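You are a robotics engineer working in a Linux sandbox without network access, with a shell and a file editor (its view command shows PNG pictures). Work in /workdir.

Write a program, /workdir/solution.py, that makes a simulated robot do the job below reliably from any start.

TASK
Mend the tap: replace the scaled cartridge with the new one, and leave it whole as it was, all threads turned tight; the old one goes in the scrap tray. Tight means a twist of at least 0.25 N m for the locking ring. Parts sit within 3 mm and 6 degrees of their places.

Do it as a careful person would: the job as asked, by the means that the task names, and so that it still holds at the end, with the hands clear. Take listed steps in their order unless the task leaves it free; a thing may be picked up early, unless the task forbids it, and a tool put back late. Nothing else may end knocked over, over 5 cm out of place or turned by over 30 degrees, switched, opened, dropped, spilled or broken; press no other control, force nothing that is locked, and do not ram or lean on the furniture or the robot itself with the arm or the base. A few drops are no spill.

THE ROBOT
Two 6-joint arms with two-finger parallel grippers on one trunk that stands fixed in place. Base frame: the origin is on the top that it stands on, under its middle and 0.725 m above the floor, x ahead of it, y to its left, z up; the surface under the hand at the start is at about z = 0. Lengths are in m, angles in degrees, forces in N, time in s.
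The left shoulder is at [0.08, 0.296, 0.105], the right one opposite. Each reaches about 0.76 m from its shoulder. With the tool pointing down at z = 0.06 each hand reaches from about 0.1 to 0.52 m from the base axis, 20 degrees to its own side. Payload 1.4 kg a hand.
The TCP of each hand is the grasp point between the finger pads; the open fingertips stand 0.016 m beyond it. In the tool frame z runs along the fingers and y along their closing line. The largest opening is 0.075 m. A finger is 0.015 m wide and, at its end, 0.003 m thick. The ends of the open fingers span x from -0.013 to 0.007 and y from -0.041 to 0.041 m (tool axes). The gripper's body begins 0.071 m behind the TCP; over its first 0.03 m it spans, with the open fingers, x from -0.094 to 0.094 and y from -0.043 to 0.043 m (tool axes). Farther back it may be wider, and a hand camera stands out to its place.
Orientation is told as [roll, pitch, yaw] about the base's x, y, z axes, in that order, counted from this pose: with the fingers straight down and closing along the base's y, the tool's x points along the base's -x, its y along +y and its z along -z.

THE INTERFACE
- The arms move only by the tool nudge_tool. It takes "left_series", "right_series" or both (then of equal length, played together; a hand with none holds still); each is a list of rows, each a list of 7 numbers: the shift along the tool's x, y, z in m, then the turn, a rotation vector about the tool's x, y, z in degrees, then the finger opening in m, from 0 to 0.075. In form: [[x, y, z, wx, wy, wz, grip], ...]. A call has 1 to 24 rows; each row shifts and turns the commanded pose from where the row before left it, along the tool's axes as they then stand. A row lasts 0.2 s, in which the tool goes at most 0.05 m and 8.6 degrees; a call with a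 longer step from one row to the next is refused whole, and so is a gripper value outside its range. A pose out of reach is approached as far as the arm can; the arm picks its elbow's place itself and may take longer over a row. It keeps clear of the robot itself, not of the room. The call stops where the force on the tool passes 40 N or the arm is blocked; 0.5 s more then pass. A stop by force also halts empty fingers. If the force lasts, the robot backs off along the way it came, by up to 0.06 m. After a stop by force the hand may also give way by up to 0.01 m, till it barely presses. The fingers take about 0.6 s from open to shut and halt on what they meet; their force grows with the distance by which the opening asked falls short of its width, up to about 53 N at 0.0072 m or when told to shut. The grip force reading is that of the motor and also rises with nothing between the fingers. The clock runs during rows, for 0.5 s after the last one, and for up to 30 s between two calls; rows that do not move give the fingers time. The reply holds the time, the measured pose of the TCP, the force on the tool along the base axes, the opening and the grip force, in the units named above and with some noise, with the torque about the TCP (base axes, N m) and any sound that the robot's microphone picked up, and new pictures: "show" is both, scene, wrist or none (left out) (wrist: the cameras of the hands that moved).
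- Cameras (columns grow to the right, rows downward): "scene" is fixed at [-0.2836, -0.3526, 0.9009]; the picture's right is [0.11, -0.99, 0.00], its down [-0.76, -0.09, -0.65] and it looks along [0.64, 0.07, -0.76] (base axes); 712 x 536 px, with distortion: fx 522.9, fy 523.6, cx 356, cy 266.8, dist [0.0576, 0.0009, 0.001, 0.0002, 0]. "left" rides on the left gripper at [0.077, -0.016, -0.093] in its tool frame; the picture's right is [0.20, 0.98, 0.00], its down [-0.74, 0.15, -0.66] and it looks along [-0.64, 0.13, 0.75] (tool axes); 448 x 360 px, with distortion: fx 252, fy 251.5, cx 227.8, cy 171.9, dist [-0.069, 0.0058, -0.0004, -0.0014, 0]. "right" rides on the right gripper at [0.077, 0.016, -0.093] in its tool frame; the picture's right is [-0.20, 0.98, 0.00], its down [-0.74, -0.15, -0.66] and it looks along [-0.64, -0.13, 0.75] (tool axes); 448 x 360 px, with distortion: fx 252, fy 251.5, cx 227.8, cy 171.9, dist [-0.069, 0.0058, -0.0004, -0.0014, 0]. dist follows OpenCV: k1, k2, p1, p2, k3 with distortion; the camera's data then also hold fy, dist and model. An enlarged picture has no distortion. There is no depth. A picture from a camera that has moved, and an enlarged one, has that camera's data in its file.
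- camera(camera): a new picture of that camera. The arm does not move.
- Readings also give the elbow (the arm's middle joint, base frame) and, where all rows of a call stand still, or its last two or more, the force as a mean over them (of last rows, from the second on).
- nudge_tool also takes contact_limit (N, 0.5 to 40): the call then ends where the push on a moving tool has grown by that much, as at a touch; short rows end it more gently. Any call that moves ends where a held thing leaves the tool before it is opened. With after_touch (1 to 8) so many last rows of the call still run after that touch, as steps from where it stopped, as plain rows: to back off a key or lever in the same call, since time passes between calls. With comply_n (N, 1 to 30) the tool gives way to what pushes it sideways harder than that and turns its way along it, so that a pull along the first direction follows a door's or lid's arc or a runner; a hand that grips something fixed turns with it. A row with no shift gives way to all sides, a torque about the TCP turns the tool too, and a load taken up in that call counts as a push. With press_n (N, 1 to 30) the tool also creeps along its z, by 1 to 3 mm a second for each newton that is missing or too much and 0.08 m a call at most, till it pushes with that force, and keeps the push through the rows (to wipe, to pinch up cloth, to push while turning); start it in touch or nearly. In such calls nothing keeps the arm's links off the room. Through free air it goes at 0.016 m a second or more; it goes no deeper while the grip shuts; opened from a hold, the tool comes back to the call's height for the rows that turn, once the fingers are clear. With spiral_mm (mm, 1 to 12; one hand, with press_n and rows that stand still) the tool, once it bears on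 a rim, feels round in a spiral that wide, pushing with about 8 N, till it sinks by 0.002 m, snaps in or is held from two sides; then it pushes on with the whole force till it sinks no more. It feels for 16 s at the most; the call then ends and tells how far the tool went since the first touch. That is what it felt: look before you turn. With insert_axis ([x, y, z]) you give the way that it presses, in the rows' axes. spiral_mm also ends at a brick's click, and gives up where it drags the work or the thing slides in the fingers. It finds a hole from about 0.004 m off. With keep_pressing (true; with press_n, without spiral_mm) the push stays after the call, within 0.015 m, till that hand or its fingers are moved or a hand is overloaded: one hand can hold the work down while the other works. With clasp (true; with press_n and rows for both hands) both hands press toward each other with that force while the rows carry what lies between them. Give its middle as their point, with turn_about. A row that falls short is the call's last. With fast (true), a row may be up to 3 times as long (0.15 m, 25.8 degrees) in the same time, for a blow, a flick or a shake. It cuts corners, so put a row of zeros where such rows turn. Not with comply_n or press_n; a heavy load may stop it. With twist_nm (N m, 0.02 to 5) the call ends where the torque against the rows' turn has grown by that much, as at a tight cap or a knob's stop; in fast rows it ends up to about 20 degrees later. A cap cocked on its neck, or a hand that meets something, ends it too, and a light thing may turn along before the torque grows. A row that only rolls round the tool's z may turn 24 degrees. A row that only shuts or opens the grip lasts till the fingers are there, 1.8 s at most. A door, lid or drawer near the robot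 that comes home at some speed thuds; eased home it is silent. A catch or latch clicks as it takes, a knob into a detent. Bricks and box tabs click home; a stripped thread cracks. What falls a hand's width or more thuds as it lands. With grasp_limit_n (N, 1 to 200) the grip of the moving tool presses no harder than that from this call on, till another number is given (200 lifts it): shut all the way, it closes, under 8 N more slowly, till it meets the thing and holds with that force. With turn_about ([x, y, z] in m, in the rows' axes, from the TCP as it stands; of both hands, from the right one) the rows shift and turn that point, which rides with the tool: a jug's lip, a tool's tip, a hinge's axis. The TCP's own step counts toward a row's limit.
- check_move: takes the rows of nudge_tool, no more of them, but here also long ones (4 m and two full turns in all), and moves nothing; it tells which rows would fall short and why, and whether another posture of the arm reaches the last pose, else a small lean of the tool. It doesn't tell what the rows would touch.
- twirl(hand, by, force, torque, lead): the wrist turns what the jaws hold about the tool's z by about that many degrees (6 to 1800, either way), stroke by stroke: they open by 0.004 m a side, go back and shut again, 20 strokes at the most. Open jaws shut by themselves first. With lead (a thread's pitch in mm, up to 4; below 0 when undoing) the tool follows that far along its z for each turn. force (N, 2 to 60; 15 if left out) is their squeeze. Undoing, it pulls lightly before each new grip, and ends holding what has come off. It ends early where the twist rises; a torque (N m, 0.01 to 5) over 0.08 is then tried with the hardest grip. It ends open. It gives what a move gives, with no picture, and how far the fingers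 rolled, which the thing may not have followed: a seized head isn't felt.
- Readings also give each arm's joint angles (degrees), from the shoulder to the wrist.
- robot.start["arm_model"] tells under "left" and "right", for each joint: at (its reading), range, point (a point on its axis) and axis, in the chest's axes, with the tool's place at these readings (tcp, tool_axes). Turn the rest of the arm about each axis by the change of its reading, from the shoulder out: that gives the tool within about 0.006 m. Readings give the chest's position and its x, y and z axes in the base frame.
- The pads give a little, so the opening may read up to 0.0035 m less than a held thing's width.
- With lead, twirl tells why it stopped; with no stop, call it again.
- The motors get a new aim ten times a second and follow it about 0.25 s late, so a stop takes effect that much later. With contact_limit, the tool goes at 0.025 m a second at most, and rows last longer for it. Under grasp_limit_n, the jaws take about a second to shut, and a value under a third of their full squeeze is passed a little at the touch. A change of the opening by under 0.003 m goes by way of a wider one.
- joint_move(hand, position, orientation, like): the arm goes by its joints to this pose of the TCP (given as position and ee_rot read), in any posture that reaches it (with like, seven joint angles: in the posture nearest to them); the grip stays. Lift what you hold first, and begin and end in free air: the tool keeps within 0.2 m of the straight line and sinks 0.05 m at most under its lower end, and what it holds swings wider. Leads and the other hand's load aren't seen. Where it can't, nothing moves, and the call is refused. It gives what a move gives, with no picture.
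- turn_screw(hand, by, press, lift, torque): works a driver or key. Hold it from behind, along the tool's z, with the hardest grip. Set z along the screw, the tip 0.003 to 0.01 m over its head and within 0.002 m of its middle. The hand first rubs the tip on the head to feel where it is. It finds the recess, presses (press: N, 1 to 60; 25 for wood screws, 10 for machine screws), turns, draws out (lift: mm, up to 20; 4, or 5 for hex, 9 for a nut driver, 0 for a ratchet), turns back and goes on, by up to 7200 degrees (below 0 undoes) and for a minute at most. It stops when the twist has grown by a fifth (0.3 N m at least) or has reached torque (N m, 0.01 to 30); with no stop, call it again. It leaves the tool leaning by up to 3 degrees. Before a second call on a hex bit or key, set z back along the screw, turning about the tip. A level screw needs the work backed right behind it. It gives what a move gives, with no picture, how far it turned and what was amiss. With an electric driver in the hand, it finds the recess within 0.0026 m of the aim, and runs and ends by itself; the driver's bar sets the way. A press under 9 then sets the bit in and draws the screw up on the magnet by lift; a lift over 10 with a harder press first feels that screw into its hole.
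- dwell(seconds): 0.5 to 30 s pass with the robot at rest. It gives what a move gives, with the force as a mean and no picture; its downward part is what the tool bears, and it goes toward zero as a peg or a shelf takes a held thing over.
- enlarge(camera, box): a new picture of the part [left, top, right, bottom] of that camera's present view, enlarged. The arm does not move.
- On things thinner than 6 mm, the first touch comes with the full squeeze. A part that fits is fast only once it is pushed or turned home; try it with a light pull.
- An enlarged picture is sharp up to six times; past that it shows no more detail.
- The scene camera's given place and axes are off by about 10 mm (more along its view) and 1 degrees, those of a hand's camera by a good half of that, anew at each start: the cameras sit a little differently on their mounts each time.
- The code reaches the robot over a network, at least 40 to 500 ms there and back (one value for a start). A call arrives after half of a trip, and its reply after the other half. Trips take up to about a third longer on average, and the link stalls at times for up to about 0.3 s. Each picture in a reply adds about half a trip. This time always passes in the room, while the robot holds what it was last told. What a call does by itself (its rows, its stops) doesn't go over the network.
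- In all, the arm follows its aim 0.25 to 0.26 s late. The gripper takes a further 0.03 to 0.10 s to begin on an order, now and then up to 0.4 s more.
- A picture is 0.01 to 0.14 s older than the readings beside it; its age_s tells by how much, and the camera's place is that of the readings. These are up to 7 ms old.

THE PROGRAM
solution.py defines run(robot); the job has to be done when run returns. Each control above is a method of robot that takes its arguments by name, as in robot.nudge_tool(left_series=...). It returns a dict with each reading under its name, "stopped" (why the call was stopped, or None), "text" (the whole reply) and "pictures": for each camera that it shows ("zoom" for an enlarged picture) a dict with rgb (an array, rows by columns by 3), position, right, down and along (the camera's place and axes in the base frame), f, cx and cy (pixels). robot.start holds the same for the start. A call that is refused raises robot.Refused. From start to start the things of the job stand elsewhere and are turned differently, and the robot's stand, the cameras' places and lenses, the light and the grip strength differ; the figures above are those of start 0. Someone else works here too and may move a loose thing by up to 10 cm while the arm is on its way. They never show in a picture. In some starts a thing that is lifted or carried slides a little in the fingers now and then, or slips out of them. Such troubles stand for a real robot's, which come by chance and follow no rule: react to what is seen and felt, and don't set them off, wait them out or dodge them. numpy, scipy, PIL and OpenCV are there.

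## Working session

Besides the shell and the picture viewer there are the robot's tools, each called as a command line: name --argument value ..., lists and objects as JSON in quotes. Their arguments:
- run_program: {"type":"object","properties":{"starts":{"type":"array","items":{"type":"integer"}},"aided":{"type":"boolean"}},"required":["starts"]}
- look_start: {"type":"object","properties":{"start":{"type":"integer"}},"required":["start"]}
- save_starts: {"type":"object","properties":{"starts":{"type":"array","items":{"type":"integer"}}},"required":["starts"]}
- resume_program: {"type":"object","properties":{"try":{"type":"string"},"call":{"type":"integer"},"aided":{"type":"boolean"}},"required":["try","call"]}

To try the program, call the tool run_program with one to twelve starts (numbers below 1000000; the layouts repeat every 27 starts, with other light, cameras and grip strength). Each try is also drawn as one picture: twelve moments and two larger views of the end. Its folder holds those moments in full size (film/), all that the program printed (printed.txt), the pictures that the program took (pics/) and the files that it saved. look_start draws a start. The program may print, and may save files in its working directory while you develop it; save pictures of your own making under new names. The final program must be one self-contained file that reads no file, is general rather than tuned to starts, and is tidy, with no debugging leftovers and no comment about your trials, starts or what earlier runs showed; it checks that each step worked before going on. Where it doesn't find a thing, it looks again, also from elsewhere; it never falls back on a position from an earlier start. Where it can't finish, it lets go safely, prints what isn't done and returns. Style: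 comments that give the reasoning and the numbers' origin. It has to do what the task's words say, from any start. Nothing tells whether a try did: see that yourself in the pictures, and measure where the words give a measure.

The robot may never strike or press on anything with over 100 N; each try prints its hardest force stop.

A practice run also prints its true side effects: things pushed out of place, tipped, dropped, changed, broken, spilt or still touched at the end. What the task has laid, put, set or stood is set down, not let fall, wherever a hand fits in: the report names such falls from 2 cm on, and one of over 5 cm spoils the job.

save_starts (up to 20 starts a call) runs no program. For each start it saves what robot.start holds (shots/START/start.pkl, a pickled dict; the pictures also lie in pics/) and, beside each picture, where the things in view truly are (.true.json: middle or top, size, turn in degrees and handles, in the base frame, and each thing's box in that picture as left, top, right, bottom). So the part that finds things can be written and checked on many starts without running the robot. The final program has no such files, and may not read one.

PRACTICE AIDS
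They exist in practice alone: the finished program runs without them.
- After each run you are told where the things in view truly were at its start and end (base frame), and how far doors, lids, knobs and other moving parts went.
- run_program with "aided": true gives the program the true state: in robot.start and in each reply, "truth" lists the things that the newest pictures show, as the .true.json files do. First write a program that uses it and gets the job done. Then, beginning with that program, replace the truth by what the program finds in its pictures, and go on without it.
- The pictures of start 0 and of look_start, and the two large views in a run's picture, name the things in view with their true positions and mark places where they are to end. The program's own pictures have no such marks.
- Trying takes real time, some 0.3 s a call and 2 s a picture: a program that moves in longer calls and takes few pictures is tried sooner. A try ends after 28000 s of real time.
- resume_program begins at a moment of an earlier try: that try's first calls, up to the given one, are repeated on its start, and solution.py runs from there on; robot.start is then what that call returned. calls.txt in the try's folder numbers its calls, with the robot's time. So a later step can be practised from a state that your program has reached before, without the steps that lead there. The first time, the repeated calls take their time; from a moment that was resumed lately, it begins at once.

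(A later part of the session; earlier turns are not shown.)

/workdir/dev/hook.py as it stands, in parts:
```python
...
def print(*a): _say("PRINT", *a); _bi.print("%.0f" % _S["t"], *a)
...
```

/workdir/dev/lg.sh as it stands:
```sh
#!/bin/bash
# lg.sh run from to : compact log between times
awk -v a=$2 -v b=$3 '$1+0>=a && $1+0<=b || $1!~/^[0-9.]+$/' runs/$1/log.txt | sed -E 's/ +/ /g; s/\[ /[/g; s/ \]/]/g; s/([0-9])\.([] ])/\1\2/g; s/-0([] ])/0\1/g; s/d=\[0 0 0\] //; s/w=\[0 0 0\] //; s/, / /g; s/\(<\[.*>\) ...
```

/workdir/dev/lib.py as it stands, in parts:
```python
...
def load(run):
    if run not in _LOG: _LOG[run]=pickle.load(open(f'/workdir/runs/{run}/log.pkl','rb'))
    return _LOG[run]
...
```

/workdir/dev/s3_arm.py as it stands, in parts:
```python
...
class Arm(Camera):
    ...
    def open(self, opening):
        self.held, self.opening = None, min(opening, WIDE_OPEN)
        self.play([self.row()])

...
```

View /tmp/m.png

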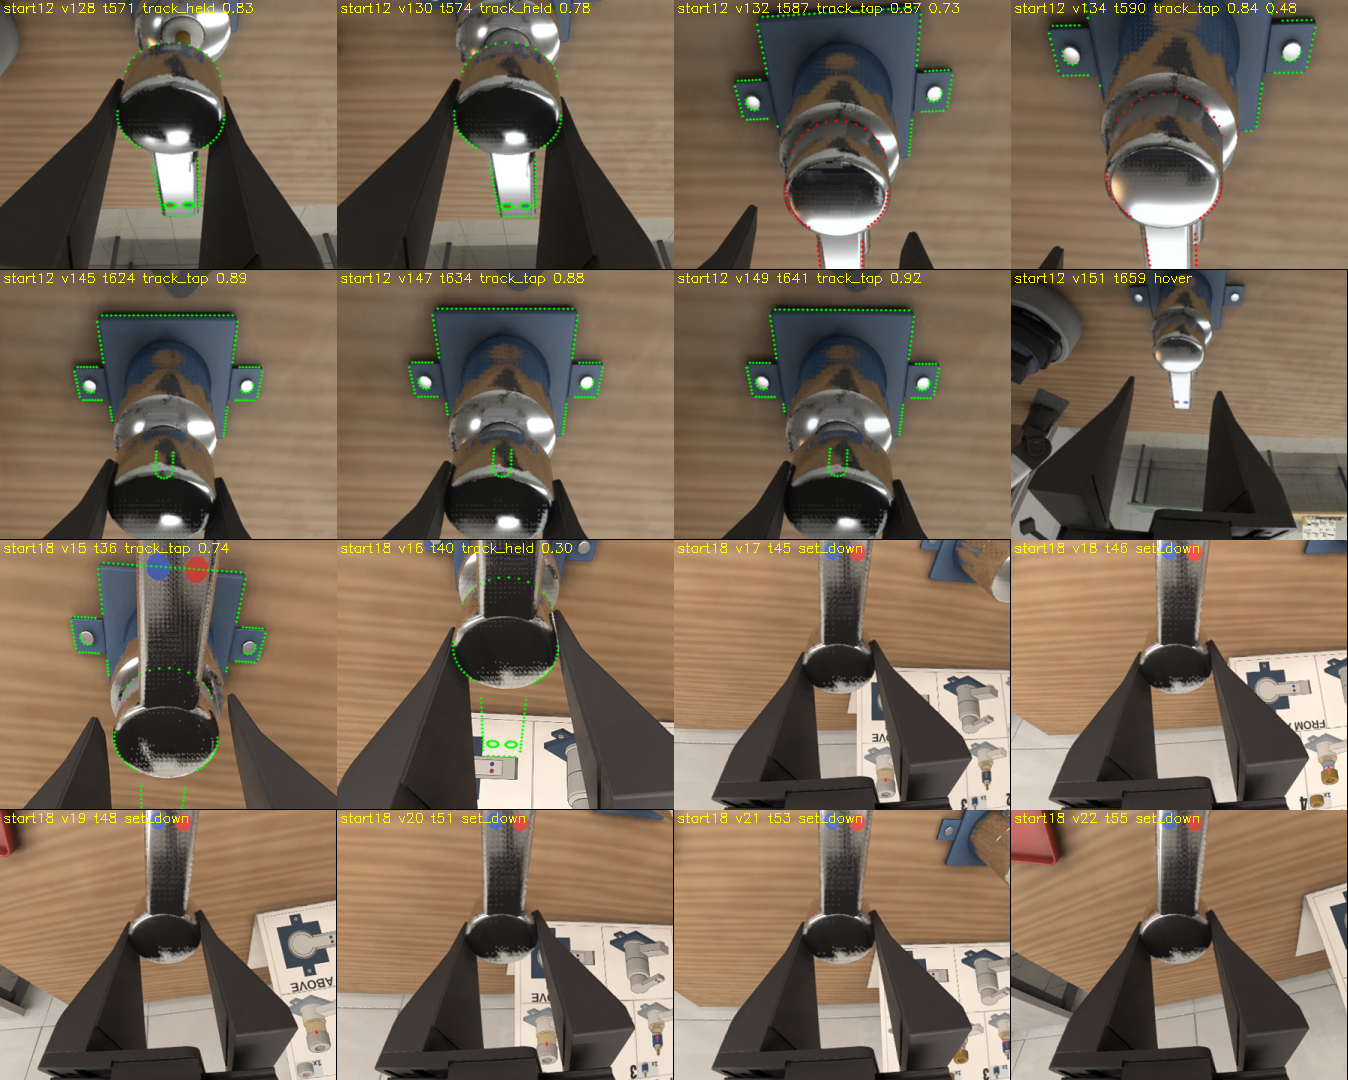

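```bash
cd /workdir; dev/lg.sh 015_start24 623 643 190 | grep -v "seek\|TRACK" | head -12; dev/lg.sh 015_start12 285 292 190 | grep -v "seek\|TRACK" | tail -12;  python3 - <<'E'
exec(open('/workdir/dev/lib.py').read())
for run in ('015_start13','015_start17'):
    L=load(run);last=None
    for i,e in enumerate(L['views']):
        t=(e['truth'] or {}).get('leaflet')
        if t:
            p=np.round(np.array(t['middle'])*1000).tolist()
            if p!=last: print(run,i,e['t'],e['where'],p)
            else: lt=(i,e['t'])
            if p!=last and last: print('   previous seen',lt)
            last=p; lt=(i,e['t'])
E
```

```text
 623.3 #448 r 11r d=[109.3 -127 -71.5] w=[4.7 -5 16.8] g=71 -> p=[250.5 -217.5 167.1] e=[0.4 -10.6 24.1] F=[-1.2 0.4 -1.1] Tz=0.0 o=71.0
 623.3 CALIBRATE
 623.3 SEE_LOOSE right handle
 623.3 CHOOSE right handle <[321.8 -190.2 8.1][5.3 2.4 -95.9]> 
 623.3 = <[0 0 22][180 0 -60]>
 623.3 PICK_UP right handle <[0 0 22][180 0 -60]>
 628.2 #452 r 1r g=59 -> p=[250.8 -217.6 167.4] e=[0.3 -10.7 24.3] F=[-0.3 0.1 -0.6] Tz=-0.03 o=59.0
 630.0 #453 r 5r d=[-56.5 -3.4 119.5] w=[0.9 4.9 0.3] g=59 -> p=[321.7 -189.8 62.9] e=[-0.4 -6.2 23.7] F=[0.8 0.2 1.0] Tz=-0.02 o=59.0
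 631.7 #455 r 1r d=[13.2 6.4 8.4] w=[0.2 0.4 -0.8] g=59 -> p=[306.6 -190.5 49.7] e=[-0.6 -4.6 24.3] F=[4.0 1.8 0.9] Tz=0.07 o=59.0
 633.4 #457 r 1r d=[0 1 11.3] w=[0 -0.3 -0.2] g=59 -> p=[307.5 -189.3 41.2] e=[-0.6 -5.4 24.5] F=[1.3 0.8 0.9] Tz=-0.01 o=59.0
 634.3 #458 r 1r d=[0.8 0.8 3.3] w=[0 0.5 0.1] g=59 -> p=[307 -188.6 37.3] e=[-0.6 -5.1 24.5] F=[-0.1 0.2 0.1] Tz=-0.02 o=59.0
 635.9 #460 r 1r d=[2.6 -0.1 13.3] w=[0.3 0.5 0] g=59 -> p=[305.9 -189.3 23.9] e=[-0.8 -4.8 24.6] F=[-0.6 -0.4 1.1] Tz=0.0 o=59.0
 286.1 #210 l 1r d=[-0.8 -0.4 0.6] w=[0 0 0.2] g=50 -> p=[113.4 -33.2 45.7] e=[0.9 2.6 -74.7] F=[-0.5 -0.6 1.2] Tz=-0.04 o=49.6
 287.0 #211 l 1r d=[0.5 -0.8 -1] w=[0 -0.1 0.2] g=50 -> p=[112.8 -32.9 44.5] e=[0.9 2.5 -75.0] F=[0.7 -0.6 0.9] Tz=0.01 o=49.6
 289.4 #213 l 1r g=0 gl30 -> p=[112.6 -32.2 43.7] e=[0.9 2.7 -74.9] F=[0.4 0.3 0.3] Tz=-0.01 o=33.8
 290.9 #214 l 4r d=[1.2 0.4 -25] g=0 -> p=[112.4 -33.1 66.2] e=[0.9 3.1 -75.0] F=[-0.8 2.2 -1.1] Tz=-0.03 o=33.8
 290.9 fit v69 new_cartridge 0.81/62 [0.1 -0.5 1.2][-0.3 0 0] -> <[112.3 -31.7 31][3 -0.1 0.1]>
 290.9 PUT_ON new cartridge
 290.9 CHOOSE left new cartridge <[133 169.8 45.3][2.2 -1.2 43.2]> (<[-1.3 -0.1 35.8][179.7 0 104.9]>,<[-1.3 -0.1 35.8][179.7 0.1 119.9]>,<[-1.3 -0.1 35.8][179.8 0.1 134.9]>,<[-1.3 -0.1 35.8
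 290.9 PRINT Trouble: the hand cannot bring the new cartridge to its seat.
 290.9 RECOVER new cartridgeTraceback (most recent call last):
  File "<stdin>", line 7, in <module>
KeyError: 'middle'
```

```bash
cd /workdir; ls; ls dev; wc -l dev/s*.py dev/hook.py; cat dev/build.sh; cat dev/s1_base.py
```

```text
dev
pics
runs
shots
solution.py
start0
build.sh
e1.py
e2.py
e3.py
e4.py
e5.py
e6.py
e7.py
e8.py
ed.py
ex.py
finger.pkl
hook.py
kin.py
layouts.py
lg.sh
lib.py
mont.py
mv.py
old
s1_base.py
s2_fit.py
s3_arm.py
s4_job.py
sl.sh
state9.pkl
t1.py
t2.py
t3.py
t4.py
t5.py
t6.py
t7.py
t8.py
u1.py
u2.py
u3.py
u4.py
u5.py
u6.py
vis.py
vw.py
  214 dev/s1_base.py
  439 dev/s2_fit.py
  266 dev/s3_arm.py
  577 dev/s4_job.py
   82 dev/hook.py
 1578 total
#!/bin/bash
cd /workdir; cat dev/s1_base.py dev/s2_fit.py dev/s3_arm.py dev/s4_job.py > solution.py
[ "$1" = final ] || cat dev/hook.py >> solution.py
python3 -m py_compile solution.py && rm -rf __pycache__ && wc -l solution.py
"""Mend a mixer tap: strip it, scrap the scaled cartridge, fit the new one and rebuild it.

The order is the leaflet's: handle, cover dome, locking ring and cartridge come off, and go
back the other way round. The arm nearest to the tap does the work; the other one only
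passes on what the first cannot reach.

The arm's readings are wrong by millimetres and degrees, but they are steady. So nothing is
aimed by them alone: a hand's camera measures both the held part and its seat, and the hand
moves by the difference. Poses are 4 x 4 matrices in the base frame, lengths are in metres
and angles in degrees. The sizes of the parts were measured from enlarged pictures.
"""
from contextlib import suppress
from itertools import islice

import cv2
import numpy as np
from numpy.linalg import inv as inverse
from scipy import ndimage
from scipy.spatial.transform import Rotation

MM = 0.001
UP = np.array([0.0, 0.0, 1.0])
HANGING = np.diag([-1.0, 1.0, -1.0])  # the tool's axes at roll = pitch = yaw = 0


class Trouble(Exception):
    """A step has gone wrong."""


# ---------------------------------------------------------------------------- geometry

def frame(axes=np.eye(3), at=(0, 0, 0)):
    pose = np.eye(4)
    pose[:3, :3], pose[:3, 3] = axes, at
    return pose


def shift(x=0.0, y=0.0, z=0.0):
    return frame(at=(x, y, z))


def turn(x=0.0, y=0.0, z=0.0):
    """The pose of a turn by this rotation vector."""
    return frame(Rotation.from_rotvec([x, y, z], degrees=True).as_matrix())


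def apply(pose, points):
    return np.asarray(points) @ pose[:3, :3].T + pose[:3, 3]


def place(pose):
    return pose[:3, 3]


def angles(pose):
    """The rotation vector of a pose."""
    return Rotation.from_matrix(pose[:3, :3]).as_rotvec(degrees=True)


def length(vector):
    return np.linalg.norm(vector, axis=-1)


def unit(vector):
    return vector / length(vector)[..., None]


def apart(a, b):
    """The distance between points as seen from above."""
    return length(np.asarray(a)[..., :2] - np.asarray(b)[..., :2])


def heading(vector):
    return np.degrees(np.arctan2(vector[1], vector[0]))


def tilt(pose):
    return np.degrees(np.arccos(np.clip(pose[2, 2], -1, 1)))


def compass(count):
    """Level unit vectors, evenly spread."""
    angle = np.arange(count) * 2 * np.pi / count
    return np.stack([np.cos(angle), np.sin(angle), 0 * angle], 1)


def lattice(spans, cell):
    """Offsets that fill a box of these half sizes."""
    steps = [np.arange(-round(span / cell), round(span / cell) + 1) * cell for span in spans]
    return np.stack(np.meshgrid(*steps, indexing="ij"), -1).reshape(-1, 3)


def grid(centre, half, cell, z=0.0):
    """A square of points on a level plane: x grows with the row and y with the column."""
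    steps = np.arange(-round(half / cell), round(half / cell) + 1) * cell
    return np.stack(np.meshgrid(centre[0] + steps, centre[1] + steps, [z], indexing="ij"), -1)[:, :, 0]


# ---------------------------------------------------------------------------- pictures

def sample(image, pixels):
    pixels = pixels.astype(np.float32)
    return cv2.remap(image, pixels[..., 0], pixels[..., 1], cv2.INTER_LINEAR, borderMode=cv2.BORDER_REPLICATE)


class View:
    """A picture with the pose and the lens of its camera."""

    def __init__(self, picture, correction=np.eye(4), wood=None):
        self.rgb = picture["rgb"].astype(np.float32)
        self.size = np.array(self.rgb.shape[1::-1])
        self.focal = np.array([picture["f"], picture.get("fy", picture["f"])])
        self.centre = np.array([picture["cx"], picture["cy"]])
        self.dist = np.array(picture.get("dist", np.zeros(5)), float)
        axes = np.array([picture["right"], picture["down"], picture["along"]]).T
        self.pose = frame(Rotation.from_matrix(axes).as_matrix(), picture["position"]) @ correction
        self.hidden = np.zeros(self.rgb.shape[:2], np.uint8)
        # Logarithms of red and blue over green do not change with brightness, and a colour
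        # cast only adds to them. Taking off the table's own values removes the cast.
        red, green, blue = np.moveaxis(cv2.GaussianBlur(self.rgb, (0, 0), 0.7) + 4, -1, 0)
        tint = np.stack([np.log(red / green), np.log(blue / green)], -1)
        self.wood = self.wood_tint(tint) if wood is None else wood
        self.tint = tint - self.wood
        self.fields = {}

    @staticmethod
    def wood_tint(tint):
        """Under a neutral light the table's tint is about (0.23, -0.27); casts add up to 0.12."""
        usual = np.array([0.23, -0.27], np.float32)
        near = tint[length(tint - usual) < 0.17]
        if len(near) < 500:
            return usual
        warmth = near[:, 0] - near[:, 1]  # the floor can be in that range too, but it is paler
        return np.median(near[warmth > np.percentile(warmth, 80) - 0.1], 0)

    @property
    def eye(self):
        return place(self.pose)

    def pixels(self, points):
        local = apply(inverse(self.pose), points)
        flat = local[..., :2] / np.maximum(local[..., 2:], 1e-3)
        if self.dist.any():
            (x, y), (k1, k2, p1, p2, k3) = np.moveaxis(flat, -1, 0), self.dist
            r2 = np.minimum(x * x + y * y, 4)  # far outside the picture the lens model folds back
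            k = 1 + r2 * (k1 + r2 * (k2 + r2 * k3))
            flat = np.stack([x * k + 2 * p1 * x * y + p2 * (r2 + 2 * x * x),
                             y * k + p1 * (r2 + 2 * y * y) + 2 * p2 * x * y], -1)
        return flat * self.focal + self.centre

    def scale(self, point):
        """Pixels per metre at a point."""
        return self.focal[0] / max(apply(inverse(self.pose), point)[2], 0.02)

    def shows(self, pixels, margin=0):
        inside = np.all((pixels >= margin) & (pixels <= self.size - 1 - margin), -1)
        column, row = np.moveaxis(np.clip(pixels, 0, self.size - 1).round().astype(int), -1, 0)
        return inside & (self.hidden[row, column] == 0)

    def hide(self, points):
        """Rule out what lies within the outline of these points, and a millimetre round it."""
        outline = cv2.convexHull(np.clip(self.pixels(points), -9999, 9999).round().astype(np.int32))
        cv2.fillPoly(self.hidden, [outline], 1)
        cv2.polylines(self.hidden, [outline], True, 1, int(2 * MM * self.scale(points.mean(0))) + 3)

    def colour(self, name):
        """How surely, from 0 to 1, each pixel has this colour.

        Against the table's, the tint of the plate is (-0.48, 0.53), of the new cartridge
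        (-0.62, 0.64), of white or grey (-0.23, 0.27), of the tray (0.75, 0.1) and of brass
        (0, -0.6). Each ramp lies between its colour and the nearest other one.
        """
        u, v = np.moveaxis(self.tint, -1, 0)
        ramp = {"wood": lambda: (0.17 - np.hypot(u, v - 0.02)) / 0.05,
                "blue": lambda: ((v - u) / 2 - 0.38) / 0.07,
                "red": lambda: np.minimum(u - 0.17, v + 0.15) / 0.08,
                "brass": lambda: (-0.2 - v) / 0.1}[name]()
        return np.clip(ramp, 0, 1).astype(np.float32)

    def from_above(self, image, points):
        """The values of an image at a grid of points; 0 where the picture does not show them."""
        pixels = self.pixels(points)
        return sample(image, pixels) * self.shows(pixels)

    def contrast(self, kind):
        """An image that rises where an edge of this kind is crossed outward."""
        red, green, blue = np.moveaxis(self.rgb, -1, 0)
        return {"blue": lambda: red - blue,
                "not blue": lambda: blue - red,
                "red": lambda: (green + blue) / 2 - red,
                "brass": lambda: blue - (red + green) / 2,
                "dark": lambda: self.rgb.mean(2),
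                "bright": lambda: -self.rgb.mean(2),
                "any": lambda: self.rgb / np.float32(3 ** 0.5)}[kind]()

    def edge_field(self, kind, blur):
        """Vectors of about unit length that cross the edges of this kind, smeared over some pixels.

        Edges of either sense have their angle doubled, which makes both senses alike. Wood and
        noise, with slopes of under 3 grey levels a pixel, hardly count.
        """
        if (kind, blur) not in self.fields:
            image = np.atleast_3d(self.contrast(kind))
            dx, dy = (ndimage.gaussian_filter(image, (1, 1, 0), order=order) for order in ((0, 1, 0), (1, 0, 0)))
            power = (dx * dx + dy * dy).sum(2) + 3 ** 2
            if kind == "any":
                field = np.dstack([(dx * dx - dy * dy).sum(2) / power, 2 * (dx * dy).sum(2) / power])
            else:
                field = np.dstack([dx, dy]) / np.sqrt(power)[..., None]
            field[self.hidden > 0] = 0
            field = cv2.GaussianBlur(field, (0, 0), blur) * np.float32(np.hypot(1, blur / 1.5))
            field[[0, -1]] = field[:, [0, -1]] = 0  # so that it is zero outside the picture too
            self.fields[kind, blur] = field
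        return self.fields[kind, blur]
```

```bash
cd /workdir; cat dev/s2_fit.py
```

```text
# ---------------------------------------------------------------------------- outlines
# An outline is a function of the camera's place, in the thing's own frame, and gives a list
# of Edges. Its sizes are in millimetres.

class Edges:
    """Points on an edge, with the edge's direction and its outward side at each."""

    def __init__(self, points, along, outward, kind, seen=True):
        self.points, self.kind = points, kind
        self.along = np.broadcast_to(along, points.shape)
        self.outward = np.broadcast_to(outward, points.shape)
        self.seen = np.broadcast_to(seen, len(points)).copy()


def corner(eye, points, out, face, kind, bevel=0.0, sharp=False):
    """Where an upright wall meets a level face that looks up (1) or down (-1).

    A sharp corner shows if either of the two is in sight. Any other one shows only against
    the background, where the rays graze it.
    """
    along, diagonal = np.cross(UP, out), out + face * UP
    rays = eye - points + bevel * diagonal
    normals = unit(np.cross(rays, along))
    normals *= np.sign((normals * diagonal).sum(1))[:, None]
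    wall, lid = (rays * out).sum(1) > 0, rays[:, 2] * face > 0
    return Edges(eye - rays + bevel * normals, along, normals, kind, wall | lid if sharp else wall ^ lid)


def side(eye, start, end, low, high, bevel, kind, count):
    """The upper and the lower edge of a slab's side, which runs anticlockwise from start to end."""
    points = np.linspace([*start, 0], [*end, 0], count + 2)[1:-1]
    out = np.cross(unit(points[-1] - points[0]), UP)
    return [corner(eye, points + UP * z, out, face, kind, bevel) for z, face in ((low, -1), (high, 1))]


def rim(eye, radius, z, face, kind, count, bevel=0.0, sharp=False, at=(0, 0)):
    """The upper (1) or lower (-1) rim of an upright cylinder."""
    out = compass(count)
    return corner(eye, out * radius + [*at, z], out, face, kind, bevel, sharp)


def circle(eye, radius, z, face, kind, count, at=(0, 0)):
    """A circle on a level face: a hole, a dot or the foot of a neck."""
    out = compass(count)
    return Edges(out * radius + [*at, z], np.cross(UP, out), out, kind, (eye[2] - z) * face > 0)


def flanks(eye, radius, low, high, kind, count):
    """The two straight edges of an upright cylinder."""
    distance = length(eye[:2])
    angle = np.arctan2(eye[1], eye[0]) + np.arccos(min(1, radius / distance)) * np.repeat([-1, 1], count)
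    out = np.stack([np.cos(angle), np.sin(angle), 0 * angle], 1)
    heights = np.tile(np.linspace(low, high, count), 2)
    return Edges(out * radius + np.outer(heights, UP), UP, out, kind, distance > radius)


def behind_post(edges, eye, radius, low, high):
    """Mark as unseen what an upright cylinder on the axis hides."""
    for edge in edges:
        points, ray = edge.points, eye - edge.points
        span = np.sort((np.array([low, high]) - points[:, 2:]) / (ray[:, 2:] + 1e-9), 1)
        first, last = np.maximum(span[:, 0], 0), np.minimum(span[:, 1], 1)
        nearest = -(points[:, :2] * ray[:, :2]).sum(1) / (length(ray[:, :2]) ** 2 + 1e-9)
        gap = length((points + np.clip(nearest, first, last)[:, None] * ray)[:, :2])
        edge.seen &= (first >= last) | (gap > radius)
    return edges


def behind_box(edges, eye, low, high):
    """Mark as unseen what a box with these corners hides."""
    for edge in edges:
        span = np.sort((np.array([low, high])[:, None] - edge.points) / (eye - edge.points + 1e-9), 0)
        edge.seen &= np.maximum(span[0].max(1), 0) >= np.minimum(span[1].min(1), 1)
    return edges


def placed(outline, eye, pose):
    """The edges of a thing that has this pose on another."""
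    axes, at = pose[:3, :3], place(pose) / MM
    return [Edges(edge.points @ axes.T + at, edge.along @ axes.T, edge.outward @ axes.T, edge.kind, edge.seen)
            for edge in outline((eye - at) @ axes)]


def stem_outline(eye):
    return [flanks(eye, 4.42, 48, 63, "any", 6), rim(eye, 4.42, 65.8, 1, "any", 16, 2.5)]


def neck_outline(eye):
    neck = [rim(eye, 12, 46, 1, "bright", 32, 1.1), flanks(eye, 12, 41, 44, "bright", 2)]
    return behind_post(neck, eye, 5.5, 46.1, 67) + behind_post(stem_outline(eye), eye, 11.5, 36, 45.5)


def cartridge_outline(eye, body, collar, foot):
    edges = [rim(eye, 17.5, foot, -1, body, 48), flanks(eye, 17.5, 9, 33, body, 10),
             rim(eye, 17.5, 35.4, 1, body, 48, 1.1), circle(eye, 12, 35.4, 1, collar, 32)]
    behind_post(behind_post(edges, eye, 11.9, 35.5, 47), eye, 5.5, 46, 67)
    return edges + behind_post(neck_outline(eye), eye, 17.5, 0, 35)


def new_cartridge_outline(eye):
    return cartridge_outline(eye, "blue", "not blue", 7.35)  # the blue begins over a white foot


def old_cartridge_outline(eye):
    return cartridge_outline(eye, "any", "bright", 0)


def ring_outline(eye):
    return [rim(eye, 25, 26, 1, "any", 64, sharp=True), rim(eye, 25, 0, -1, "any", 64, sharp=True),
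            flanks(eye, 25, 2, 23, "any", 6), circle(eye, 13, 26, 1, "any", 40), circle(eye, 21.5, 0, -1, "any", 40)]


def dome_outline(eye):
    return [rim(eye, 28.5, 33.15, 1, "any", 64, 4.15), rim(eye, 28.5, 0, -1, "any", 64, sharp=True),
            flanks(eye, 28.5, 2, 29, "any", 6), circle(eye, 12.96, 35.4, 1, "any", 40), circle(eye, 26, 0, -1, "any", 40)]


def handle_outline(eye):
    """The hub, the lever along -y, and the blue and the red dot on it."""
    hub = [rim(eye, 21.35, 24.8, 1, "any", 64, 1.5), rim(eye, 22, 0, -1, "any", 32, sharp=True)]
    edges = behind_box(hub, eye, (-13, -79, 16), (13, -14, 26))
    corners = [(-10.8, -26), (-10.8, -77.85), (10.8, -77.85), (10.8, -26)]
    for start, end, count in zip(corners, corners[1:], (14, 6, 14)):
        edges += behind_post(side(eye, start, end, 17.3, 25.5, 3, "any", count), eye, 22, 0, 25)
    return edges + [circle(eye, 3, 25.9, 1, kind, 16, (x, -62.85)) for x, kind in ((5, "blue"), (-5, "red"))]


def plate_outline(eye):
    """The blue plate, its two lugs along x and their bolts, as far as the tap's body leaves them in view."""
    edges = []
    for sign in (1, -1):
        for start, end, top, count in (((45, -45), (45, -14), 6, 10), ((45, 14), (45, 45), 6, 10),
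                                       ((45, 45), (-45, 45), 6, 30), ((49, -12.15), (67.45, -12.15), 3.8, 7),
                                       ((67.45, -12.15), (67.45, 12.15), 3.8, 8), ((67.45, 12.15), (49, 12.15), 3.8, 7)):
            edges += side(eye, sign * np.array(start), sign * np.array(end), 0, top, 1.3, "blue", count)
        edges.append(rim(eye, 4.5, 6.8, 1, "bright", 12, at=(sign * 57.3, 0)))
    behind_box(edges, eye, (-43, -43, 0), (43, 43, 6))
    behind_box(edges, eye, (-19, -103, 18), (19, 0, 54))  # the spout
    return behind_post(edges, eye, 32, 0, 62)


# One finger, going round from its inner root over the tip to its outer root; y counts from the pad.
FINGER = np.array([[-26.2, 0.4, -10.5], [-5.1, -0.1, 13.4], [5.6, 0.2, 14.2],
                   [6.5, 2.6, 13.9], [6.6, 7.5, -13.5], [6.7, 19.9, -43.6]])


def fingers_outline(eye, opening):
    edges = []
    for sign in (-1, 1):
        corners = (FINGER + [0, opening / MM / 2, 0]) * [1, sign, 1]
        for start, end, count in zip(corners, corners[1:], (14, 5, 2, 10, 10)):
            points, along = np.linspace(start, end, count + 2)[1:-1], unit(end - start)
            edges.append(Edges(points, along, unit(-sign * np.cross(points - eye, along)), "dark"))
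    return edges


def finger_points(opening):
    """The corners of the two fingers up to their roots, in the tool's frame."""
    corners = np.vstack([FINGER, [[7, 35, -70], [-40, 0, -45]]]) * MM + [0, opening / 2, 0]
    return corners, corners * [1, -1, 1]


def hand_points(opening):
    """Points on the fingers and on the gripper's body, in the tool's frame."""
    fingers = [np.vstack([corners, (corners + np.roll(corners, 1, 0))[[1, 4, 5]] / 2]) for corners in finger_points(opening)]
    body = [[x, y, z] for x in np.linspace(-0.094, 0.094, 7) for y in (-0.043, 0, 0.043) for z in (-0.071, -0.101)]
    return np.vstack([*fingers, body])


# ---------------------------------------------------------------------------- fitting

def project(view, outline, pose):
    """For each kind of edge: its points that are in sight, their pixels and their outward normals."""
    edges = outline(apply(inverse(pose), view.eye) / MM)
    for kind in sorted({edge.kind for edge in edges if edge.seen.any()}):
        points, along, outward = (MM * np.concatenate([getattr(edge, name)[edge.seen] for edge in edges
                                                       if edge.kind == kind])
                                  for name in ("points", "along", "outward"))
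        pixels, ahead, outside = (view.pixels(apply(pose, points + 0.1 * step)) for step in (0, along, outward))
        normals = unit(ahead - pixels + 1e-9)[:, ::-1] * [1, -1]
        yield kind, points, pixels, normals * np.sign((normals * (outside - pixels)).sum(1))[:, None]


def nearest_rise(image, pixels, normals, reach):
    """How far along each normal the image rises most, near ones preferred, and how steeply."""
    steps = np.arange(-np.ceil(reach) - 4, np.ceil(reach) + 5)
    lines = pixels[:, None] + steps[None, :, None] * normals[:, None]
    across = (normals[:, ::-1] * [1, -1])[:, None]
    profile = sum(sample(image, lines + k * across) for k in (-1.5, 0, 1.5)) / 3
    slope = ndimage.gaussian_filter1d(profile, 1.0, axis=1, order=1)
    if slope.ndim == 3:
        slope = length(slope)
    worth = slope * np.exp(-0.5 * (steps / (1.2 * reach)) ** 2) * (np.abs(steps) <= reach)
    worth *= slope >= ndimage.maximum_filter1d(slope, 3, axis=1)
    line, best = np.arange(len(pixels)), np.clip(np.argmax(worth, 1), 1, len(steps) - 2)
    before, peak, after = (slope[line, best + k] for k in (-1, 0, 1))
    between = np.clip(0.5 * (before - after) / np.minimum(before - 2 * peak + after, -1e-6), -1, 1)
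    return steps[best] + between, worth[line, best]


def slide(view, outline, pose, offsets, cell):
    """How well an outline matches the picture at each of these offsets."""
    blur = max(1, round(0.6 * cell * view.scale(place(pose))))
    score, count = np.zeros(len(offsets)), 0
    for kind, points, pixels, normals in project(view, outline, pose):
        if kind == "any":
            x, y = normals.T
            normals = np.stack([x * x - y * y, 2 * x * y], 1)
        field = sample(view.edge_field(kind, blur), view.pixels(apply(pose, points) + offsets[:, None]))
        score += np.minimum((field * normals).sum(2), 1).sum(1)
        count += len(points)
    return score / np.sqrt(count + 1)


def fit(view, outline, guess, play, reach=0.005, pivot=None):
    """Move an outline onto the edges in a picture.

    play is how far the guess may be off along and about the axes of the pivot (its own, if
    none is given). Returns the pose, and which share and number of the points in sight lie
    on an edge of the picture.
    """
    pivot = guess if pivot is None else pivot
    play, change = np.array(play, float), np.zeros(6)
    scale = view.scale(place(guess))

    def posed(change):
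        step = change * play
        return pivot @ shift(*step[:3]) @ turn(*step[3:]) @ inverse(pivot) @ guess

    def misses(change):
        return ((view.pixels(apply(posed(change), points)) - targets) * normals).sum(1)

    for search in np.clip(np.geomspace(reach, 0.0007, 6) * scale, 1.5, 60):
        found = []
        for kind, points, pixels, normals in project(view, outline, posed(change)):
            offset, slope = nearest_rise(view.contrast(kind), pixels, normals, search)
            # The cameras' grain gives slopes of up to 1.5 grey levels a pixel.
            weight = np.clip((slope - 1.5) / 3, 0, 1)
            keep = view.shows(pixels, 3)
            found.append([item[keep] for item in (points, pixels + offset[:, None] * normals, normals, weight)])
        points, targets, normals, weights = (np.concatenate(item) for item in zip(*found))
        if len(points) < 12:
            return guess, 0.0, 0
        for tolerance in np.maximum(0.5, search * np.array([0.6, 0.6, 0.25, 0.25, 0.25])):
            miss = misses(change)
            slopes = np.stack([(misses(change + 1e-3 * axis) - miss) / 1e-3 for axis in np.eye(6)], 1)
            # Wrong edges fade out; neighbouring points err alike, so four count as one.
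            weight = weights / (1 + (miss / tolerance) ** 2) ** 2 / tolerance ** 2 / 4
            change -= np.linalg.solve(slopes.T @ (weight[:, None] * slopes) + np.eye(6),
                                      slopes.T @ (weight * miss) + change)
    matched = (np.abs(misses(change)) < max(0.7, 0.0003 * scale)) & (weights > 0)
    return posed(change), matched.mean(), matched.sum()


def merit(result):
    """Of two fits the better one has the larger share of its points on edges, and more of them."""
    _, share, count = result
    return share ** 2 * count


def seek(view, outline, guesses, spans, play, axes=np.eye(4), cell=0.002):
    """Slide each guess through a box with these axes, fit from the best places, and return the best fit."""
    offsets = lattice(spans, cell) @ axes[:3, :3].T
    scores, fits = np.array([slide(view, outline, guess, offsets, cell) for guess in guesses]), []
    while len(fits) < 6 and np.isfinite(scores).any():  # mirror images in the chrome make false optima
        which, where = np.unravel_index(np.argmax(scores), scores.shape)
        scores[which, length(offsets - offsets[where]) < 1.5 * cell] = -np.inf
        pose = shift(*offsets[where]) @ guesses[which]
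        fits.append(fit(view, outline, pose, play, 1.5 * cell, frame(axes[:3, :3], place(pose))))
    return max(fits, key=merit)


# ---------------------------------------------------------------------------- the parts

def around(pose, radius, height):
    """Points on a cylinder that stands at this pose."""
    foot = compass(24) * radius
    return apply(pose, np.vstack([foot, foot + UP * height]))


class Part:
    """A part of the tap. Its frame is at the middle of its foot; sizes are given in millimetres.

    posts: upright cylinders (y, radius, low, high) that together hold it, the gripped one first.
    grip: the TCP's height over the foot, such that the fingertips, 16 mm lower, stay clear of
    the table and of the spout. seat: the foot's height on the tap. entry: the foot's height
    where the part begins to be guided. falls: the tilts at which it can lie when toppled.
    covers: cylinders (radius, low, high) that hide or confuse its edges when it is on the tap.
    """

    def __init__(self, name, outline, posts, grip, seat, entry, falls, covers):
        self.name, self.outline, self.falls, self.covers = name, outline, falls, covers
        self.grip, self.seat, self.entry = grip * MM, seat * MM, entry * MM
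        self.blocks = [around(shift(0, y, low), radius, high - low) for y, radius, low, high in np.array(posts) * MM]
        self.points, self.middle = np.vstack(self.blocks), self.blocks[0].mean(0)
        self.radius, self.height = posts[0][1] * MM, self.points[:, 2].max()

    def seated_outline(self, eye):
        edges = self.outline(eye)
        for cover in self.covers:
            behind_post(edges, eye, *cover)
        return edges

    def resting(self, turned, spot):
        """The pose in which the part, turned so, rests on the table with its middle over a spot."""
        lowest = apply(turned, self.points)[:, 2].min()
        return shift(*spot - [*apply(turned, self.middle)[:2], lowest]) @ turned

    def turns(self, tilts):
        """The ways in which it can be turned at these tilts, as far as they look different."""
        return [turn(z=yaw) @ turn(y=angle) for angle in tilts
                for yaw in range(0, 360, 6 if self is HANDLE else 15 if angle == 90 else 360)]


CARTRIDGE = dict(posts=[(0, 17.5, 0, 36), (0, 12, 36, 46), (0, 4.5, 46, 66)], grip=39, seat=42, entry=62,
                 falls=[90], covers=[(22, -50, 20)])
OLD = Part("scaled cartridge", old_cartridge_outline, **CARTRIDGE)
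NEW = Part("new cartridge", new_cartridge_outline, **CARTRIDGE)
RING = Part("locking ring", ring_outline, [(0, 25, 0, 26)], grip=22, seat=53.8, entry=67,
            falls=[90, 180], covers=[(12.5, 0, 34), (5.5, 0, 54)])
DOME = Part("cover dome", dome_outline, [(0, 28.5, 0, 36)], grip=24, seat=52.8, entry=82,
            falls=[90, 180], covers=[(29.5, -50, 1), (13.5, 0, 36), (5.5, 0, 56)])
HANDLE = Part("handle", handle_outline, [(0, 22, 0, 26)] + [(y, 14, 16, 26) for y in (-33, -50, -67)],
              grip=22, seat=89, entry=108, falls=[180], covers=[])


def tap_outline(stack, doubtful=None):
    """The outline of the tap with parts on it at these poses; a doubtful one only hides."""
    def outline(eye):
        edges = plate_outline(eye)
        if DOME not in stack:
            edges.append(circle(eye, 28, 52, 1, "brass", 64))
            behind_post(edges, eye, 22, 53, 63)  # the thread
        for part, pose in stack.items():
            behind_post(edges, eye, part.radius / MM + 2, pose[2, 3] / MM, (pose[2, 3] + part.height) / MM + 2)
        if HANDLE in stack:
            behind_box(edges, eye, (-14, -81, 104), (14, 0, 117))
        # A feature high on the axis pins down the tilt far better than the flat plate does.
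        top = HANDLE if HANDLE in stack else next(iter(stack), doubtful)
        if top is not doubtful:
            shown = handle_outline if top is HANDLE else stem_outline if RING in stack else neck_outline
            edges += placed(shown, eye, stack[top])
        return edges
    return outline


# ---------------------------------------------------------------------------- searching

def peaks(score, spacing, least, count):
    """The cells of the highest local maxima."""
    cells = np.argwhere((score >= ndimage.maximum_filter(score, spacing)) & (score > least))
    return [tuple(cell) for cell in sorted(cells, key=lambda cell: -score[tuple(cell)])[:count]]


TABLE_CELL = 0.005
TABLE = grid((0.25, 0), 0.85, TABLE_CELL)  # all that the arms can reach


def blue_spots(view):
    """Places on the table with something blue. The leaflet's drawings have no wood round them."""
    blue, wood = (view.from_above(view.colour(name), TABLE + UP * 0.01) for name in ("blue", "wood"))
    blue, wood = ndimage.gaussian_filter(blue, 2.0), ndimage.uniform_filter(wood, 25)
    return [TABLE[cell] for cell in peaks(blue * (wood > 0.15), 9, 0.12, 5)]


def odd_spots(view):
    """Places with a small patch that is unlike the table or the tray round it."""
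    ground = np.maximum(view.colour("wood"), view.colour("red"))
    odd, ground = (view.from_above(image, TABLE + UP * 0.02) for image in (1 - ground, ground))
    patch = ndimage.gaussian_filter(odd, 2.0) - ndimage.uniform_filter(odd, 19)
    return [TABLE[cell] for cell in peaks(patch * (ndimage.uniform_filter(ground, 19) > 0.4), 9, 0.1, 30)]


def guess_tap(view, near):
    """Where about this place the plate's shape best matches the blue; it may be half a turn off."""
    cell = 0.002
    area = grid(near, 0.16, cell, 0.005)
    image = view.from_above(view.colour("blue") - 0.5 * view.colour("wood"), area).astype(np.float32)
    spots = grid((0, 0), 0.084, cell).reshape(-1, 3)
    best = (-np.inf, None)
    for yaw in range(0, 360, 6):
        local = apply(turn(z=-yaw), spots) / MM
        x, y = np.abs(local[:, :2]).T
        outside = np.minimum(np.maximum(x - 45, y - 45), np.maximum(x - 67, y - 12))
        # Chrome mirrors both blue and wood, so what lies behind the tap tells nothing.
        marks = [Edges(local + UP * 5, UP, UP, "blue", outside < 14)]
        eye = apply(turn(z=-yaw), view.eye - near) / MM
        behind_box(behind_post(marks, eye, 29, 0, 110), eye, (-15, -100, 20), (15, 0, 116))
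        pattern = (np.where(outside < 0, 1, -0.5) * marks[0].seen).reshape(-1, int(len(spots) ** 0.5))
        score = cv2.matchTemplate(image, pattern.astype(np.float32), cv2.TM_CCORR) / np.abs(pattern).sum() ** 0.5
        row, column = np.array(np.unravel_index(np.argmax(score), score.shape)) + len(pattern) // 2
        if score.max() > best[0]:
            best = (score.max(), shift(*area[row, column, :2]) @ turn(z=yaw))
    return best[1]


def measure_tap(view, guess, stack):
    """Fit the whole tap to a rough guess. Returns its pose, or None if the picture does not bear it out."""
    fits = []
    for flip in (0, 180):  # the plate is alike both ways round: the handle decides
        guesses = [guess @ turn(z=flip + yaw) for yaw in (-8, 0, 8)]
        pose = seek(view, tap_outline(stack, HANDLE), guesses, (0.018, 0.018, 0), [0.012] * 3 + [3, 3, 6], cell=0.003)[0]
        fits.append(fit(view, tap_outline(stack), pose, [0.004] * 3 + [1.5] * 3, 0.004))
    pose, share, count = max(fits, key=lambda result: result[2])
    return pose if share > 0.5 and count > 50 else None


def has_colour(view, part, pose):
    """Tell the parts of like shape apart: only the ring is brass and only the new cartridge blue."""
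    inside = np.vstack([part.middle + (part.blocks[0] - part.middle) * size for size in (0.6, 0.85)])
    name, owner = ("blue", NEW) if part in (OLD, NEW) else ("brass", RING)
    return (sample(view.colour(name), view.pixels(apply(pose, inside))[None]).mean() > 0.25) == (part is owner)


def measure_loose(view, part, spot, level):
    """Fit a part that stands or lies on the table within 3 cm of a spot. Returns its pose or None."""
    def best(tilts, play):
        guesses = [part.resting(level @ turned, spot) for turned in part.turns(tilts)]
        return seek(view, part.outline, guesses, (0.03, 0.03, 0), [0.008] * 3 + play, level, 0.003)

    found = best([0], [2.5, 2.5, 4])
    if found[1] < 0.8:
        toppled = best(part.falls, [2.5, 2.5, 8])
        found = toppled if merit(toppled) > 1.3 * merit(found) else found
    pose, share, count = found
    return pose if share > 0.5 and count > 35 and has_colour(view, part, pose) else None


def measure_tray(view):
    """The middle of the largest red patch on the table, and which share of the tray that is."""
    area = TABLE + UP * 0.015
    labels, count = ndimage.label(ndimage.binary_closing(view.from_above(view.colour("red"), area) > 0.5))
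    if not count:
        return None, 0.0
    patch = area[labels == 1 + np.argmax(np.bincount(labels.ravel())[1:])][:, :2].astype(np.float32)
    middle, _, _ = cv2.minAreaRect(patch)
    return np.array([*middle, 0.0]), cv2.contourArea(cv2.convexHull(patch)) / (0.13 * 0.11)
```

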